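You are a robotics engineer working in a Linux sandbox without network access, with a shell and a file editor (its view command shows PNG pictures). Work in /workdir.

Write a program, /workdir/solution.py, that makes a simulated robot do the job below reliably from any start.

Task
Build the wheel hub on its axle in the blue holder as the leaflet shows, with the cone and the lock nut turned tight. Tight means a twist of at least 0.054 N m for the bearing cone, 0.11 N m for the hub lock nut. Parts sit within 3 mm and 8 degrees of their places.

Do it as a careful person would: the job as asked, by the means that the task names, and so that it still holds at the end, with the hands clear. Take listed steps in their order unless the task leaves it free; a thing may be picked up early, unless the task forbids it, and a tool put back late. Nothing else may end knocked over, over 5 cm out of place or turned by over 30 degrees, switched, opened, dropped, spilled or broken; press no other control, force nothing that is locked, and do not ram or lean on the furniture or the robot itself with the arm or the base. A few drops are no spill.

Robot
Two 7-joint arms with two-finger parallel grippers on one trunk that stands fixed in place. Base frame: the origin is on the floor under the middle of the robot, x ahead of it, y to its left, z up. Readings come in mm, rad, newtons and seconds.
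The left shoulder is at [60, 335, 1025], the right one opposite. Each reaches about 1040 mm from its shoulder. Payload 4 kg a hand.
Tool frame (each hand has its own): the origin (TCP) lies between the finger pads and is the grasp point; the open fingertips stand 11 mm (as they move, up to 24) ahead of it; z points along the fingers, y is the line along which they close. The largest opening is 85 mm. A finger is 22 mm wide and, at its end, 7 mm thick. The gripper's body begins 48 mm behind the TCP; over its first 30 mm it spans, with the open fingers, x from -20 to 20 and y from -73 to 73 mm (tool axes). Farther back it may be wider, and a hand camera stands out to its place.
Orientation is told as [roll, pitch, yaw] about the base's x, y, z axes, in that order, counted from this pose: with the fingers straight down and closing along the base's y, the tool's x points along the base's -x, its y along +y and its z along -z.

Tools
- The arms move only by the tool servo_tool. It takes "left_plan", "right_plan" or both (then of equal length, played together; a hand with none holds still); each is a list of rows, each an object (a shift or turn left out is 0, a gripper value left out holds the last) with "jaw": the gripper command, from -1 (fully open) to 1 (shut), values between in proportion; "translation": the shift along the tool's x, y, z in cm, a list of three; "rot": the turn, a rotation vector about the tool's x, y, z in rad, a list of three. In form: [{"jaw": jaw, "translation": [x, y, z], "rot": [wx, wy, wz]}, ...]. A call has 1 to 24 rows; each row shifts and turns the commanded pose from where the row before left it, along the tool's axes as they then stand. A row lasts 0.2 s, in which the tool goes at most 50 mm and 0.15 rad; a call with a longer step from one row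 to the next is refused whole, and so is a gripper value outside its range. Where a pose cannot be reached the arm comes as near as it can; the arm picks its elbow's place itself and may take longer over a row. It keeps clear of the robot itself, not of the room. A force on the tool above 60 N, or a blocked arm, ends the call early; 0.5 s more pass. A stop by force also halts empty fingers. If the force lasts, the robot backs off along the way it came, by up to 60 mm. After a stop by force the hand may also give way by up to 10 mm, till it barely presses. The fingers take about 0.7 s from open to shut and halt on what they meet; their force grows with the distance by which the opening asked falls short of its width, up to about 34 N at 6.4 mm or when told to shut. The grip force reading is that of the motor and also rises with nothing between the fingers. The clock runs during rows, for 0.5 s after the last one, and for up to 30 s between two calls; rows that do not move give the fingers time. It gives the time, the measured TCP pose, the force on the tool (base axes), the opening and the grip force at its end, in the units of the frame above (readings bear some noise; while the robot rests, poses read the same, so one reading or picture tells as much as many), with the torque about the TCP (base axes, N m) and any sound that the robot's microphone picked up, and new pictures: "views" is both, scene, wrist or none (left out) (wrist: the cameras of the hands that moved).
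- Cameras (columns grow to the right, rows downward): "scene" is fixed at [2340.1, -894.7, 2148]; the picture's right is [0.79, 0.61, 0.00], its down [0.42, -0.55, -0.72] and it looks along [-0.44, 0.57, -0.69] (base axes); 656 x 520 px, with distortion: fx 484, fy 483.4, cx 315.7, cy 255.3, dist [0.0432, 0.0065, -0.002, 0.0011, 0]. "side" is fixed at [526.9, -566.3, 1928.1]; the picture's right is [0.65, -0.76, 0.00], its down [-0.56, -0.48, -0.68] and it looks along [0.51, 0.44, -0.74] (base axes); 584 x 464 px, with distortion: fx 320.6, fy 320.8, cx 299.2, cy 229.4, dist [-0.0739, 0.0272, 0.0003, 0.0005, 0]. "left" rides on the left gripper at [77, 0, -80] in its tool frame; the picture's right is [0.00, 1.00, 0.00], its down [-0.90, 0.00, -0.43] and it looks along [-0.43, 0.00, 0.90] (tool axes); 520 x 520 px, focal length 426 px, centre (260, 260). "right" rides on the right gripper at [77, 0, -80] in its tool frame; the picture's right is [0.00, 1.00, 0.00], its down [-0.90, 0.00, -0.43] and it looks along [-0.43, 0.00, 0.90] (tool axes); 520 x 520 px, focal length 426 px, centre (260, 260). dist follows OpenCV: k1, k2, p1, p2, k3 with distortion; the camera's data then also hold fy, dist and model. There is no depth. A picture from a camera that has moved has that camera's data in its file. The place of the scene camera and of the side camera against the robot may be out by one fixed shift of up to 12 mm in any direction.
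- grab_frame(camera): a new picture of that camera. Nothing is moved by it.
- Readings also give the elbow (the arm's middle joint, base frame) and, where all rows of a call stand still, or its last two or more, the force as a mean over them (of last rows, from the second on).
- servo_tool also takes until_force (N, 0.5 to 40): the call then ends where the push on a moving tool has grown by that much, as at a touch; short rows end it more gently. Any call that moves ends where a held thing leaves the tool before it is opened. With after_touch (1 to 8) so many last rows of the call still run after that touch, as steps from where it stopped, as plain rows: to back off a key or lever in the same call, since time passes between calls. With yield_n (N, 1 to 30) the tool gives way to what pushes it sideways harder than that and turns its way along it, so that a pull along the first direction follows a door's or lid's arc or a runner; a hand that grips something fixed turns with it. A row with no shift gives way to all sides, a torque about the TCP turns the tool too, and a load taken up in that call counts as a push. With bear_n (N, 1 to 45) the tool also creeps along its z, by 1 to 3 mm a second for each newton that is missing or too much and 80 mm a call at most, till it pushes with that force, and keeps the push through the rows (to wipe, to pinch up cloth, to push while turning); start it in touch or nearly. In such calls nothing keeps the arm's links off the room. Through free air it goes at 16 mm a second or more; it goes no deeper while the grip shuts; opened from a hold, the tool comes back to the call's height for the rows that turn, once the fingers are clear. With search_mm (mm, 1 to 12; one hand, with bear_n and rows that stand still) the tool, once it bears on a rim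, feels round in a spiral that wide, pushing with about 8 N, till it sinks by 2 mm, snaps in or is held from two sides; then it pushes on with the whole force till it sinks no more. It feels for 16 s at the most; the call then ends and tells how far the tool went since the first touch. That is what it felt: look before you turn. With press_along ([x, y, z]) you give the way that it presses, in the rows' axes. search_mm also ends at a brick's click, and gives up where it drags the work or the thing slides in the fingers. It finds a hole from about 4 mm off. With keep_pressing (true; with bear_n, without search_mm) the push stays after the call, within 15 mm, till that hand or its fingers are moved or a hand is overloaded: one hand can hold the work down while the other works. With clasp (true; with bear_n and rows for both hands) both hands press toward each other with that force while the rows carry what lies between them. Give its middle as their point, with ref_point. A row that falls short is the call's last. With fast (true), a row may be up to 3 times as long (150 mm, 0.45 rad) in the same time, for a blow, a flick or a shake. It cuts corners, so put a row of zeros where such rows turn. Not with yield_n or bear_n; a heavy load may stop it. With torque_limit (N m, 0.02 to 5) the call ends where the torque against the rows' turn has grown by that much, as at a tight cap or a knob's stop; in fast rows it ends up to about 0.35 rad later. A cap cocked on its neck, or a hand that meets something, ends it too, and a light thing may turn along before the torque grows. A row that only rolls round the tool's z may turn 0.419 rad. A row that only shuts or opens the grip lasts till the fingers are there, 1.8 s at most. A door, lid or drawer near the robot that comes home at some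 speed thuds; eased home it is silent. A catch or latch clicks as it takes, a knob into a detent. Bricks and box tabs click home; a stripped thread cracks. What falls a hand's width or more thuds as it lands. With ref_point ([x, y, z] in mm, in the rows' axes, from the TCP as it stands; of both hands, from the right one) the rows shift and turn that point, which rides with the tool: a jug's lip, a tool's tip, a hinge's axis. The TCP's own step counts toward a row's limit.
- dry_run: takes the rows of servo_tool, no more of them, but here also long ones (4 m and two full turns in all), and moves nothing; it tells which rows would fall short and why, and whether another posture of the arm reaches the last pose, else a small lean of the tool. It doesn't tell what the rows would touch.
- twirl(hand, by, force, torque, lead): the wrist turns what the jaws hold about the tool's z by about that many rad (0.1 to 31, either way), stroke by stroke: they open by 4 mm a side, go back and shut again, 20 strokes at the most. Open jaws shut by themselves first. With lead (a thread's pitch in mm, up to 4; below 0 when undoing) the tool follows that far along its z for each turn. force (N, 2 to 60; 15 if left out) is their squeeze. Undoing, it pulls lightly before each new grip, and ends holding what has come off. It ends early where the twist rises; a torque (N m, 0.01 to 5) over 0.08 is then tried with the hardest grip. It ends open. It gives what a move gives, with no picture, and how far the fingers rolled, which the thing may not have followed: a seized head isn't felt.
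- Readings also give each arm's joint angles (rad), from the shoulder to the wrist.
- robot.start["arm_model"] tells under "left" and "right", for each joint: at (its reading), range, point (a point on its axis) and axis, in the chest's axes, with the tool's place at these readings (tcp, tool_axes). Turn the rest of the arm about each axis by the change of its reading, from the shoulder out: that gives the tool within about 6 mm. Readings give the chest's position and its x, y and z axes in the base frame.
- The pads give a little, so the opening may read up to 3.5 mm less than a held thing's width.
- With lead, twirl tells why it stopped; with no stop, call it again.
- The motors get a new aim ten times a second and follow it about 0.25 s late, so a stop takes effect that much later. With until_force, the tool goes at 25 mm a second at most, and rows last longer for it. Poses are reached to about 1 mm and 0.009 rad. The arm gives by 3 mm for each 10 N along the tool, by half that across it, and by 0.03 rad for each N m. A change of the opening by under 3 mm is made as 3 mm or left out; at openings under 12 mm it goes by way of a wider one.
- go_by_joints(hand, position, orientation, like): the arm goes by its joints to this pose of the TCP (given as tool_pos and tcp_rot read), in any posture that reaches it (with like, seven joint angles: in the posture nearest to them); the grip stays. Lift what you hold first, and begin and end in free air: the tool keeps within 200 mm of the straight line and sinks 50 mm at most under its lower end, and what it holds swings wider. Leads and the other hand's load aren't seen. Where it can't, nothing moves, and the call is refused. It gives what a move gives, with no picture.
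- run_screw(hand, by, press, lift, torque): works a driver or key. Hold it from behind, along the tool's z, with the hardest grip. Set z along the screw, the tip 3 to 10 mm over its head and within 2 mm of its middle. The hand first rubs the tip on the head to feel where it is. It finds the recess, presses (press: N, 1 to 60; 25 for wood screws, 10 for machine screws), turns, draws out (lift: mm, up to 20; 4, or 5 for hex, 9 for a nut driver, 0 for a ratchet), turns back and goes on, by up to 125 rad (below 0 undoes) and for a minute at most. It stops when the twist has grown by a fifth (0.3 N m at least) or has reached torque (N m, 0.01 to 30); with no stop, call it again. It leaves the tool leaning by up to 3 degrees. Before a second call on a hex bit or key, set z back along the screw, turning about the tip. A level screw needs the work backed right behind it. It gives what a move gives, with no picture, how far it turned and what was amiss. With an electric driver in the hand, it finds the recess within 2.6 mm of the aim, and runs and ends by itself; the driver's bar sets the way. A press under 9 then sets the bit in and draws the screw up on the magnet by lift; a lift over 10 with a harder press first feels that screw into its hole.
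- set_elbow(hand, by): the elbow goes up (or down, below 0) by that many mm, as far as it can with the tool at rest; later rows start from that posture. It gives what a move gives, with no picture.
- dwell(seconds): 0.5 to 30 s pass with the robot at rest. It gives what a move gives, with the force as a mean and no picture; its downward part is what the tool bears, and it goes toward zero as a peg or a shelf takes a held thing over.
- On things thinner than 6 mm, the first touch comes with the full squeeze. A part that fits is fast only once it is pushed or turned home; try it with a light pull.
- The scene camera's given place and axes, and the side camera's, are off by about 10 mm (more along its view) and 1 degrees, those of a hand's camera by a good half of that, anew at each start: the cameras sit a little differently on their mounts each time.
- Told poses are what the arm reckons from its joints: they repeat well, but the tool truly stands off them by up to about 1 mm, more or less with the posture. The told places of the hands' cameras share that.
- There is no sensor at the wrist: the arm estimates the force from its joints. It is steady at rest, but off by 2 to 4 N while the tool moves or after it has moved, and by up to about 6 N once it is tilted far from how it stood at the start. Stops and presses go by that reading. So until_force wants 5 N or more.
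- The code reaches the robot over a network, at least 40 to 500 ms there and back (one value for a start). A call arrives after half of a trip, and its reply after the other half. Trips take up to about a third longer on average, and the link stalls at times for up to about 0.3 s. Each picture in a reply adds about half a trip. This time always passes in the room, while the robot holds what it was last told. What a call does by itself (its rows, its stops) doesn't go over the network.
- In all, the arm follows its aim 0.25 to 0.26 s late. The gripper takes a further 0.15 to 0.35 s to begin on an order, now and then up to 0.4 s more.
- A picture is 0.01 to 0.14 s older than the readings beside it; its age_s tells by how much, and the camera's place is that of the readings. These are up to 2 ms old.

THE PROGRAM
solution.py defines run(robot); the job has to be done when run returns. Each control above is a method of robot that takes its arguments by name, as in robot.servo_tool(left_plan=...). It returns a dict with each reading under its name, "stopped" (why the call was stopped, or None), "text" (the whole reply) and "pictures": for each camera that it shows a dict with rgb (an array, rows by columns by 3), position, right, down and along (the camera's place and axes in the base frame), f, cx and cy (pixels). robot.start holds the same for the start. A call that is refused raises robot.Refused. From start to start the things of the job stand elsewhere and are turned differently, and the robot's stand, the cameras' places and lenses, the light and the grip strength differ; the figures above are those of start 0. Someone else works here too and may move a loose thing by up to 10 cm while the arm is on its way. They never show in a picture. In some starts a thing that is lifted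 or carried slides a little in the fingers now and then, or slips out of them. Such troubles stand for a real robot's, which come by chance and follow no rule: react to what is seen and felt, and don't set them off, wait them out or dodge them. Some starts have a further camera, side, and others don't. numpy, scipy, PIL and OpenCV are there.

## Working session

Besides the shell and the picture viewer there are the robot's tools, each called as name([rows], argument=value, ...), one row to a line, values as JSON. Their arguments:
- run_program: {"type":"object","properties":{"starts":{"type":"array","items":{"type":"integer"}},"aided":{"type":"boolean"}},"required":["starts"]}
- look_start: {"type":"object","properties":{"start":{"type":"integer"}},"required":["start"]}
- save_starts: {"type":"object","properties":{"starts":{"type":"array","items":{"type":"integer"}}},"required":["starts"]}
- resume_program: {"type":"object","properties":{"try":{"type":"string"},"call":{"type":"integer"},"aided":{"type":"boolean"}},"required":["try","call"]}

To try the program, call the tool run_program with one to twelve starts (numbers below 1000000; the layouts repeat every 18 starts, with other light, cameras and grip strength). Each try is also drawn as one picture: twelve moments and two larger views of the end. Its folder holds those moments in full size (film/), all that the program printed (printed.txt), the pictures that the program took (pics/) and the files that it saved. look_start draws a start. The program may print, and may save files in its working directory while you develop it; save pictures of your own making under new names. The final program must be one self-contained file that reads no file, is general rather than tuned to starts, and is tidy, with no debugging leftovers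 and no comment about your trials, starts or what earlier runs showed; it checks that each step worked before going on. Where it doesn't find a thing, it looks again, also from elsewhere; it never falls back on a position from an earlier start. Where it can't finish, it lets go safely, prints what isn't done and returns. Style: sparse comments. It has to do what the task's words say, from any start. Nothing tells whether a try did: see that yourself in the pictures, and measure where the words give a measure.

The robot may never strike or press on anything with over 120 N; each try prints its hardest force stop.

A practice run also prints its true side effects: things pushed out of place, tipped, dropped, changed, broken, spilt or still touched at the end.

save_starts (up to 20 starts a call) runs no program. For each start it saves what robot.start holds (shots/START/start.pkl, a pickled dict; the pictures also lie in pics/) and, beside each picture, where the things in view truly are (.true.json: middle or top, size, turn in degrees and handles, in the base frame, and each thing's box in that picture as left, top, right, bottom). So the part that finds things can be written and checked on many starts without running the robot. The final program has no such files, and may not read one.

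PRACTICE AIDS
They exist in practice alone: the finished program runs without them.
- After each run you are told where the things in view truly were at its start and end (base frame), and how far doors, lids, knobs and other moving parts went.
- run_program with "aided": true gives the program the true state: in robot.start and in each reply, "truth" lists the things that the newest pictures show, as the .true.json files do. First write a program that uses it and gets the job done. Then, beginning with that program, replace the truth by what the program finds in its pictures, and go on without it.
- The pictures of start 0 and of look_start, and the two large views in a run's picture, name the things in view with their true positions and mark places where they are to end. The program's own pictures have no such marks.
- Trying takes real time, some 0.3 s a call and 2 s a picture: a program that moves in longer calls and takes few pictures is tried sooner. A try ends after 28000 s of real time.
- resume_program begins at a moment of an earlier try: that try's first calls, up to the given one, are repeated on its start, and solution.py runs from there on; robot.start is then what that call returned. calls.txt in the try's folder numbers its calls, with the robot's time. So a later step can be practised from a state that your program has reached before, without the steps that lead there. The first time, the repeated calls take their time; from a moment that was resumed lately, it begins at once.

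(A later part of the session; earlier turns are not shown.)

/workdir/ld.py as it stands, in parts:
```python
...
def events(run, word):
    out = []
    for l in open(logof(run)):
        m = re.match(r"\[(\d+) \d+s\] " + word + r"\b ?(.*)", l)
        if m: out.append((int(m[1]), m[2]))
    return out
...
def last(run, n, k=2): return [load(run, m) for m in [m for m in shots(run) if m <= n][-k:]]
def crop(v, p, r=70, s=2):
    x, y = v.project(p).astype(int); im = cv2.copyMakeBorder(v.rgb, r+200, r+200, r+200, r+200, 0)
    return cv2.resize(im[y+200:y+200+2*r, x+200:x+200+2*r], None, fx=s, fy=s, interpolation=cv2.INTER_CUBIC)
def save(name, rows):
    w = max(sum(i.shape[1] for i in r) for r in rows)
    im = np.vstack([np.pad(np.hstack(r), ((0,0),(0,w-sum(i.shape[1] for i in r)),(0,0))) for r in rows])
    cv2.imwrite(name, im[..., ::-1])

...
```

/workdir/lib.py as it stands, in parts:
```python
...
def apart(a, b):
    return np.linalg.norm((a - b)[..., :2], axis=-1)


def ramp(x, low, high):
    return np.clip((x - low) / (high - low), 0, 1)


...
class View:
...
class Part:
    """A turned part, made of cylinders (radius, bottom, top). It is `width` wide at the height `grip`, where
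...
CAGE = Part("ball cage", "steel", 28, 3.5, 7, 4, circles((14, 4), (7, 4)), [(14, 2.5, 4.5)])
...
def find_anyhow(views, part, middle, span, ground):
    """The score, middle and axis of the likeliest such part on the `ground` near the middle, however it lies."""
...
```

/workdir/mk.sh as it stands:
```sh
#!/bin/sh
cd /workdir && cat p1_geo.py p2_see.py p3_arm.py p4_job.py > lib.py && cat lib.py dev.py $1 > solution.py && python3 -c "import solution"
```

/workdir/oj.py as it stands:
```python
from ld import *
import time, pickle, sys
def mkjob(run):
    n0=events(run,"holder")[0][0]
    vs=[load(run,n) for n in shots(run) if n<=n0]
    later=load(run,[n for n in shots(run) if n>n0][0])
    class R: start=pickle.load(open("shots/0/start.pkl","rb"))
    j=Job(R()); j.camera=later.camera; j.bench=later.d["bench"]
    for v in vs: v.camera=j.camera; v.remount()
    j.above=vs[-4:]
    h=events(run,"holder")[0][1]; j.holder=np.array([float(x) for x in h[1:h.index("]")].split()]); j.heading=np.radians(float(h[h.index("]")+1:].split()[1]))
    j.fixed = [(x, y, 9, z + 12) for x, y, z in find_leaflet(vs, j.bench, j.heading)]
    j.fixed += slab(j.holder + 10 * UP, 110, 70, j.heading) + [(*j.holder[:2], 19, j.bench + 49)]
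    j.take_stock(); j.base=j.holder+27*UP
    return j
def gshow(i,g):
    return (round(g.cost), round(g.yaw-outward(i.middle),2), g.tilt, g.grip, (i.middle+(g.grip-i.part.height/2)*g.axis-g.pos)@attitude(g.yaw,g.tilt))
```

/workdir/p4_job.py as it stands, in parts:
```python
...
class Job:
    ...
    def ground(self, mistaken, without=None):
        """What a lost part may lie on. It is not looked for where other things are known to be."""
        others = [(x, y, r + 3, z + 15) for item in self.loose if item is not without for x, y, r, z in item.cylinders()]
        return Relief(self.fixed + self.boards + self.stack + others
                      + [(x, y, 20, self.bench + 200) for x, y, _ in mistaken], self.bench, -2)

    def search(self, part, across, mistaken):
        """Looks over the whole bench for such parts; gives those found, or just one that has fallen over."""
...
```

```bash
cd /workdir && cat > t6.py <<'EOF'
from ld import *
rows=[]
def row(run, n, p, k=3, r=45, s=3):
    return [crop(v, np.array(p,float), r, s) for v in last(run, n, k)]
R="runs/033_start3006"
rows.append(row(R, 303, [605,20,764]) + row(R, 365, [630,118,763]))
rows.append(row(R, 289, [605,20,764],4)[1:] + row(R, 289, [630,118,763],4)[1:])
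R="runs/033_start3020"
for w,n in (("cone",417),("spacer",670)):
    e=[x for x in events(R,"lies") if x[0]<n][-1]; p=[float(x) for x in re.search(r"\[(.*?)\]",e[1])[1].split()]
    rows.append(row(R,e[0],p,3,90,3)[:3]); print(e)
save("v/a.png", rows)
EOF
python3 t6.py;  f() { awk -v a=$2 -v b=$3 '{n=substr($1,2)+0} n>=a&&n<=b' runs/$1/log.txt | grep -v "cand \|stock\|close \|twirl\|tip \|change" | sed 's/  */ /g' | cut -c1-140; }; f 033_start3020 388 590 | grep -v "T [dh]\|T ba\|T ax" | head -60
```

```text
(409, 'bearing cone 1.314 [416.82 554.39 759.51] [0.73 0.61 0.31]')
(663, 'brass spacer 1.913 [488.98 330.87 769.81] [-0.92  0.4  -0.02]')
[389 772s] TESTDROP bearing cone 0.164
[391 776s] SLIP bearing cone [292.82 564.28 822.31] [-156.53 73.42 44.59] 0
[396 784s] T bearing cone [417.0, 554.0, 759.0] -61.0 73 [742.0, 777.0]
[402 794s] search bearing cone 1.055 [420.23 555.28 761.75] [-0.28 -0.35 0.89]
[409 812s] lies bearing cone 1.314 [416.82 554.39 759.51] [0.73 0.61 0.31]
[409 812s] grip 141.231 8.911 0.151 -0.5 [0.73 0.61 0.31] 18 [-7. -0. 19.43]
[417 833s] missed 35.6
[429 853s] lies bearing cone 1.359 [417.41 553.69 761.21] [0.71 0.6 0.38]
[429 853s] grip 157.28 7.255 0.153 -0.5 [0.71 0.6 0.38] 18 [-7. -0. 19.43]
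[436 870s] missed 35.1
[448 889s] lies bearing cone 1.372 [417.43 553.86 760.73] [0.72 0.61 0.32]
[448 889s] grip 187.936 8.114 0.158 -0.5 [0.72 0.61 0.32] 18 [-7. -0. 19.43]
[455 906s] missed 35.1
[467 925s] lies bearing cone 1.39 [417.32 553.63 760.53] [0.72 0.62 0.32]
[467 925s] grip 213.747 8.329 0.162 -0.5 [0.72 0.62 0.32] 18 [-7. 0. 19.43]
[474 941s] missed 35.1
[486 961s] lies bearing cone 1.371 [417.37 553.76 760.81] [0.73 0.6 0.33]
[486 961s] grip 237.219 7.999 0.144 -0.5 [0.73 0.6 0.33] 18 [-7. -0. 19.43]
[492 976s] missed 35.1
[503 998s] lies bearing cone 1.325 [416.89 554.36 759.42] [0.74 0.6 0.3 ]
[503 998s] grip 269.239 9.616 0.133 -0.5 [0.74 0.6 0.3 ] 18 [-7. -0. 19.43]
[508 1015s] missed 35.6
[519 1036s] lies bearing cone 1.312 [416.73 554.5 758.64] [0.73 0.61 0.31]
[519 1036s] grip 276.694 8.046 -2.731 0.9 [0.73 0.61 0.31] 18 [-4. 0. 19.43]
[525 1051s] missed 35.1
[538 1075s] lies bearing cone 1.397 [417.43 553.65 760.51] [0.73 0.61 0.32]
[538 1075s] grip 263.998 -0.907 0.935 -0.5 [0.73 0.61 0.32] 18 [ 3.19 -0. 20.43]
[543 1087s] down [0.08 0.31 0.31] None
[544 1089s] missed 14.3
[551 1107s] T bearing cone [417.0, 564.0, 759.0] -92.0 73 [742.0, 777.0]
[555 1112s] lies bearing cone 1.396 [416.99 564.63 759.71] [0.94 0.18 0.29]
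[555 1112s] grip 206.643 -0.229 -0.641 0.25 [0.94 0.18 0.29] 18 [ 9.6 -0. 22.23]
[560 1126s] down [-0.61 0.16 -0.87] None
[561 1127s] took 21.9
[564 1136s] SHORT [-7.43 77.64 8.32] -0.696 -0.74 [-1.11 0.04 -0.6 2.53 -2.96 0.21 3.04]
[564 1136s] UNWIND [-1.11 0.04 -0.6 2.53 -2.96 0.21 3.04]
[568 1147s] T bearing cone [432.0, 455.0, 958.0] -69.0 2 [946.0, 969.0]
[568 1147s] hold bearing cone 0.488 0.0 [0.17 1.52 1.75] 20.5
[574 1158s] lower [ 0.03 0.44 -0.66] 135.343 False
[575 1160s] lower [-0.06 0.27 1.34] 112.34 False
[576 1162s] lower [-0.25 -0.02 15.81] 112.315 True
[577 1166s] wiggle [ -0.25 -0.57 112.11] None
[582 1175s] T bearing cone [449.0, 491.0, 887.0] -68.0 0 [876.0, 898.0]
[584 1178s] seen bearing cone [-0.35 -0.68 0.5 ] 0.448
```

View /workdir/v/a.png

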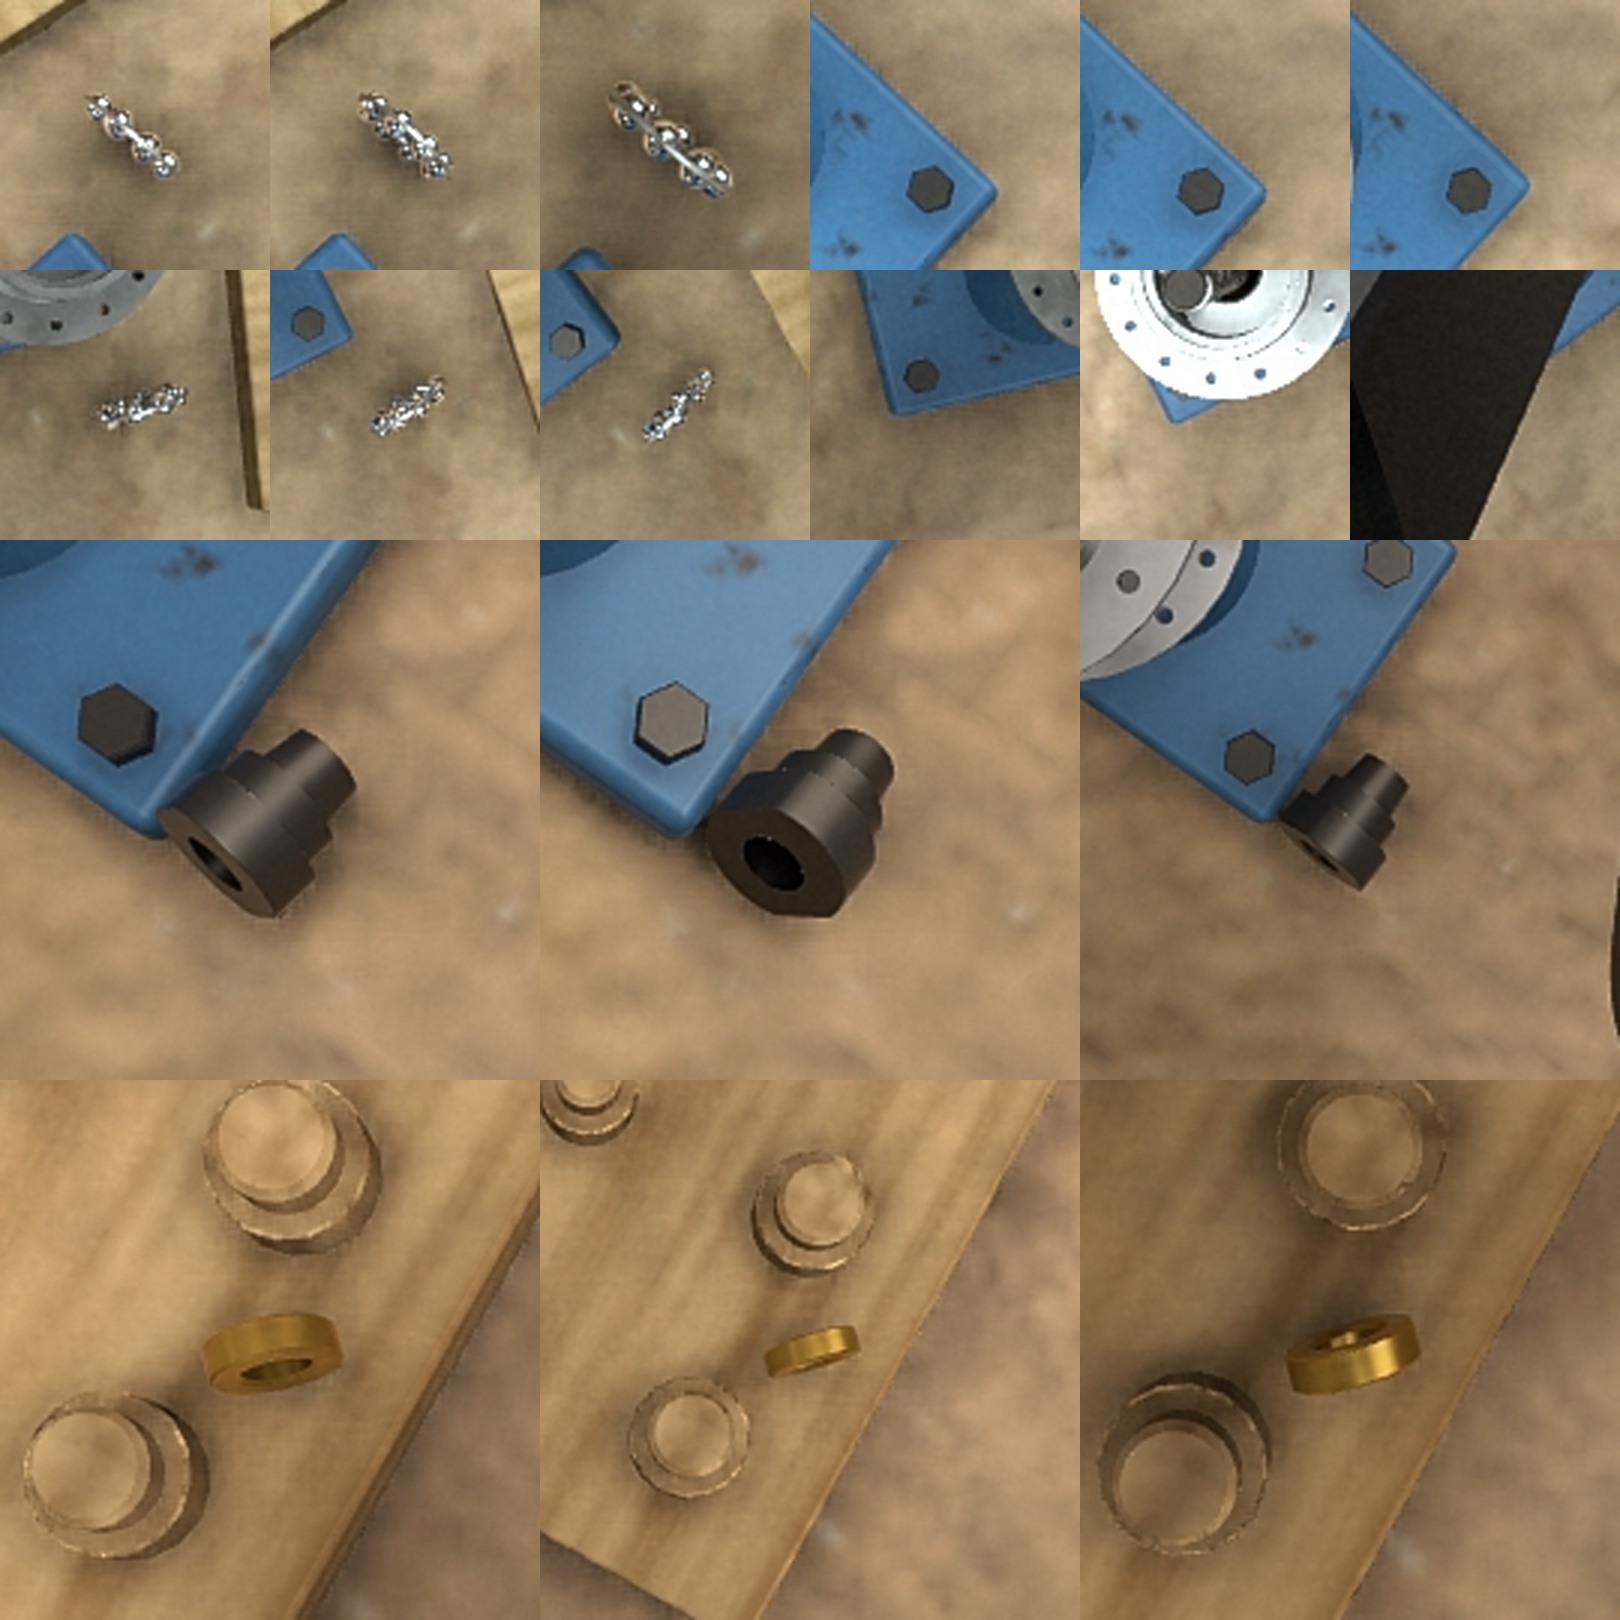

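```bash
cd /workdir && ./mk.sh && cat > t7.py <<'EOF'
# cage likeness: true and false sightings, for variants of the model
from oj import *
import os
def vec(t): return np.array([float(x) for x in re.search(r"\[(.*?)\]",t)[1].split()])
cases=[]
for run in sorted(glob.glob("runs/03[23]_start*")+glob.glob("runs/028_start*")):
    ev=[(n,t,k) for k,w in ((3,"lies ball cage"),(4,"search ball cage")) for n,t in events(run,w)]
    if not ev: continue
    j=mkjob(run); j.loose=[]; g=j.ground([])
    for n,t,k in sorted(ev)[:9]:
        vs=last(run,n,k); p=vec(t)
        tr=[y for v in vs for y in v.d["truth"] or [] if y["name"]=="ball cage" and apart(np.array(y["centre"]),p)<8]
        cases.append((run[5:],n,k,p,tr[0]["tilt"] if tr else None,run,g))
def variant(name):
    lib.View.tint=T0
    if "e" in name:
        def tint(self,colour):
            if colour=="steel" and colour not in self.cache:
                l,w,g=np.moveaxis(cv2.GaussianBlur(self.logs,(0,0),0.7)-self.camera.bench_colour,-1,0)
                self.cache[colour]=np.float32(ramp(w,-0.08,-0.2)*ramp(cv2.erode(np.float32(w),np.ones((3,3))),-0.8,-0.6)*self.clear)
            return T0(self,colour)
        lib.View.tint=tint
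    h={"0":1,"1":2.25,"2":3}[name[0]]
    return Part("ball cage","steel",28,3.5,7,4,CAGE.outline,[(14,3.5-h,3.5+h)])
T0=lib.View.tint
for c in cases:
    out=[]
    for name in ("0","0e","1","1e","2e"):
        part=variant(name); vs=last(c[5],c[1],c[2])
        s,m,a=find_anyhow(vs,part,c[3],10,c[6]); out.append(f"{s:5.2f}/{abs(a[2]):.2f}")
    print(c[0],c[1],"close" if c[2]==3 else "far  ",c[3].round(),"tilt",c[4],*out,flush=True)
EOF
time python3 t7.py
```

```text
028_start15 223 close [554. 356. 772.] tilt 0  1.76/0.99  1.76/0.99  1.72/0.99  1.72/0.99  1.65/0.99
028_start4 124 close [648. -67. 770.] tilt 0  1.84/1.00  1.84/1.00  1.77/0.99  1.77/0.99  1.70/0.99
028_start4 184 close [638. -18. 770.] tilt 0  1.87/1.00  1.87/1.00  1.81/1.00  1.81/1.00  1.74/1.00
028_start6 207 close [706. -85. 771.] tilt 0  1.74/0.99  1.74/0.99  1.72/0.99  1.72/0.99  1.67/0.99
032_start1008 184 close [639. -53. 771.] tilt 0  1.84/0.99  1.84/0.99  1.80/1.00  1.80/1.00  1.74/0.99
032_start2022 186 close [684. -38. 760.] tilt 33  1.65/0.83  1.65/0.83  1.40/0.85  1.40/0.85  1.28/0.87
032_start2025 112 close [ 755. -115.  771.] tilt 0  1.87/1.00  1.87/1.00  1.77/1.00  1.77/1.00  1.70/1.00
032_start2025 201 close [769. -67. 772.] tilt 0  1.91/1.00  1.91/1.00  1.86/1.00  1.86/1.00  1.80/1.00
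033_start3006 115 far   [632. 118. 785.] tilt None  2.06/0.08  1.68/0.09  1.24/0.09  1.02/0.03  0.95/0.12
033_start3006 122 close [650. 134. 765.] tilt None  1.00/0.04  1.04/0.22  0.74/0.17  0.66/0.18  0.65/0.13
033_start3006 129 close [640. -53. 770.] tilt 0  1.70/0.98  1.70/0.98  1.63/0.99  1.63/0.99  1.58/0.99
033_start3006 289 far   [606.  20. 768.] tilt 90  1.19/0.03  1.19/0.04  1.26/0.14  1.26/0.14  1.16/0.12
033_start3006 303 close [606.  22. 770.] tilt 90  1.09/0.08  1.09/0.08  1.09/0.07  1.09/0.07  0.89/0.05
033_start3006 313 far   [704. 111. 774.] tilt None  2.04/0.20  1.63/0.20  1.24/0.23  1.13/0.21  1.04/0.23
033_start3006 321 close [677. 134. 767.] tilt None  1.07/0.06  0.97/0.05  0.68/0.10  0.67/0.11  0.62/0.11
033_start3006 330 close [651. 135. 763.] tilt None  0.88/0.26  0.59/0.07  0.62/0.29  0.57/0.29  0.58/0.08
033_start3006 340 far   [626. 112. 779.] tilt None  2.04/0.16  1.60/0.14  1.12/0.19  1.02/0.11  0.98/0.12
033_start3007 126 close [656. 399. 770.] tilt 0  1.63/1.00  1.63/1.00  1.62/1.00  1.62/1.00  1.56/0.99
033_start3007 196 close [630. 441. 770.] tilt 0  1.65/1.00  1.65/1.00  1.61/1.00  1.61/1.00  1.57/1.00
033_start3009 102 close [ 656. -136.  770.] tilt 0  1.81/1.00  1.81/1.00  1.76/1.00  1.76/1.00  1.68/1.00
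033_start3009 171 close [667. -87. 770.] tilt 0  1.83/1.00  1.83/1.00  1.79/1.00  1.79/1.00  1.74/1.00
033_start3009 201 close [551.  25. 752.] tilt 0  1.86/1.00  1.86/1.00  1.78/1.00  1.78/1.00  1.71/1.00
033_start3014 118 close [713. -76. 771.] tilt 0  1.85/0.99  1.85/0.99  1.81/0.99  1.81/0.99  1.76/0.99
033_start3014 227 close [677. -83. 762.] tilt 0  1.73/1.00  1.73/1.00  1.70/1.00  1.70/1.00  1.65/0.99
033_start3020 120 close [556. 330. 771.] tilt 0  1.81/0.99  1.81/0.99  1.78/1.00  1.78/1.00  1.71/1.00
033_start3020 151 close [539. 376. 771.] tilt 0  1.84/1.00  1.84/1.00  1.75/1.00  1.75/1.00  1.71/0.99
033_start3020 252 close [481. 411. 753.] tilt 0  1.79/1.00  1.80/1.00  1.71/0.99  1.70/1.00  1.62/1.00
033_start3022 117 close [ 681. -113.  770.] tilt 0  1.67/1.00  1.67/1.00  1.63/1.00  1.63/1.00  1.56/0.98
033_start3022 212 close [668. -64. 769.] tilt 0  1.72/1.00  1.72/1.00  1.69/1.00  1.69/1.00  1.65/0.99
033_start3023 157 close [ 611. -105.  770.] tilt 0  1.79/1.00  1.79/1.00  1.72/1.00  1.72/1.00  1.65/1.00
033_start3023 216 close [612. -54. 770.] tilt 0  1.80/0.99  1.80/0.99  1.77/0.99  1.77/0.99  1.71/0.99
real	3m56.069s
user	3m50.924s
sys	0m13.615s
```

```bash
cd /workdir; ls; wc -l p1_geo.py p2_see.py p3_arm.py p4_job.py; cat mk.sh; cat ed.py; cat rel.py
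```

```text
cal.py
core.py
cs.py
data
dev.py
ed.py
ld.py
lib.py
mk.sh
mounts.pkl
off.py
oj.py
old
p1_geo.py
p2_see.py
p3_arm.py
p4_job.py
pics
rel.py
runs
s1.py
s2.py
s3.py
s4.py
s5.py
s6.py
s7.py
s8.py
see.py
sheet.py
shots
sm.sh
solution.py
start0
t1.py
t2.py
t3.py
t4.py
t5.py
t6.py
t7.py
tt.py
v
x_axle.py
x_drop.py
x_drop2.py
x_tmp.py
  107 p1_geo.py
  360 p2_see.py
  130 p3_arm.py
  681 p4_job.py
 1278 total
#!/bin/sh
cd /workdir && cat p1_geo.py p2_see.py p3_arm.py p4_job.py > lib.py && cat lib.py dev.py $1 > solution.py && python3 -c "import solution"
def sub(f, a, b, n=1):
    s = open(f).read()
    assert s.count(a) == n, (f, a, s.count(a))
    open(f, "w").write(s.replace(a, b))
P1, P2, P3, P4 = "p1_geo.py", "p2_see.py", "p3_arm.py", "p4_job.py"
# builds the release file: lib.py without the debug statements
import ast, sys
src = "".join(open(f).read() for f in ("p1_geo.py", "p2_see.py", "p3_arm.py", "p4_job.py"))
drop = set()
for n in ast.walk(ast.parse(src)):
    if isinstance(n, ast.Expr) and isinstance(n.value, ast.Call) and getattr(n.value.func, "id", "") == "debug":
        drop |= set(range(n.lineno, n.end_lineno + 1))
out = "".join(l for i, l in enumerate(src.splitlines(True), 1) if i not in drop)
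assert "debug" not in out
compile(out, "solution.py", "exec")
open(sys.argv[1] if len(sys.argv) > 1 else "solution.py", "w").write(out)
print(len(out.splitlines()), "lines; longest", max(map(len, out.splitlines())))
```

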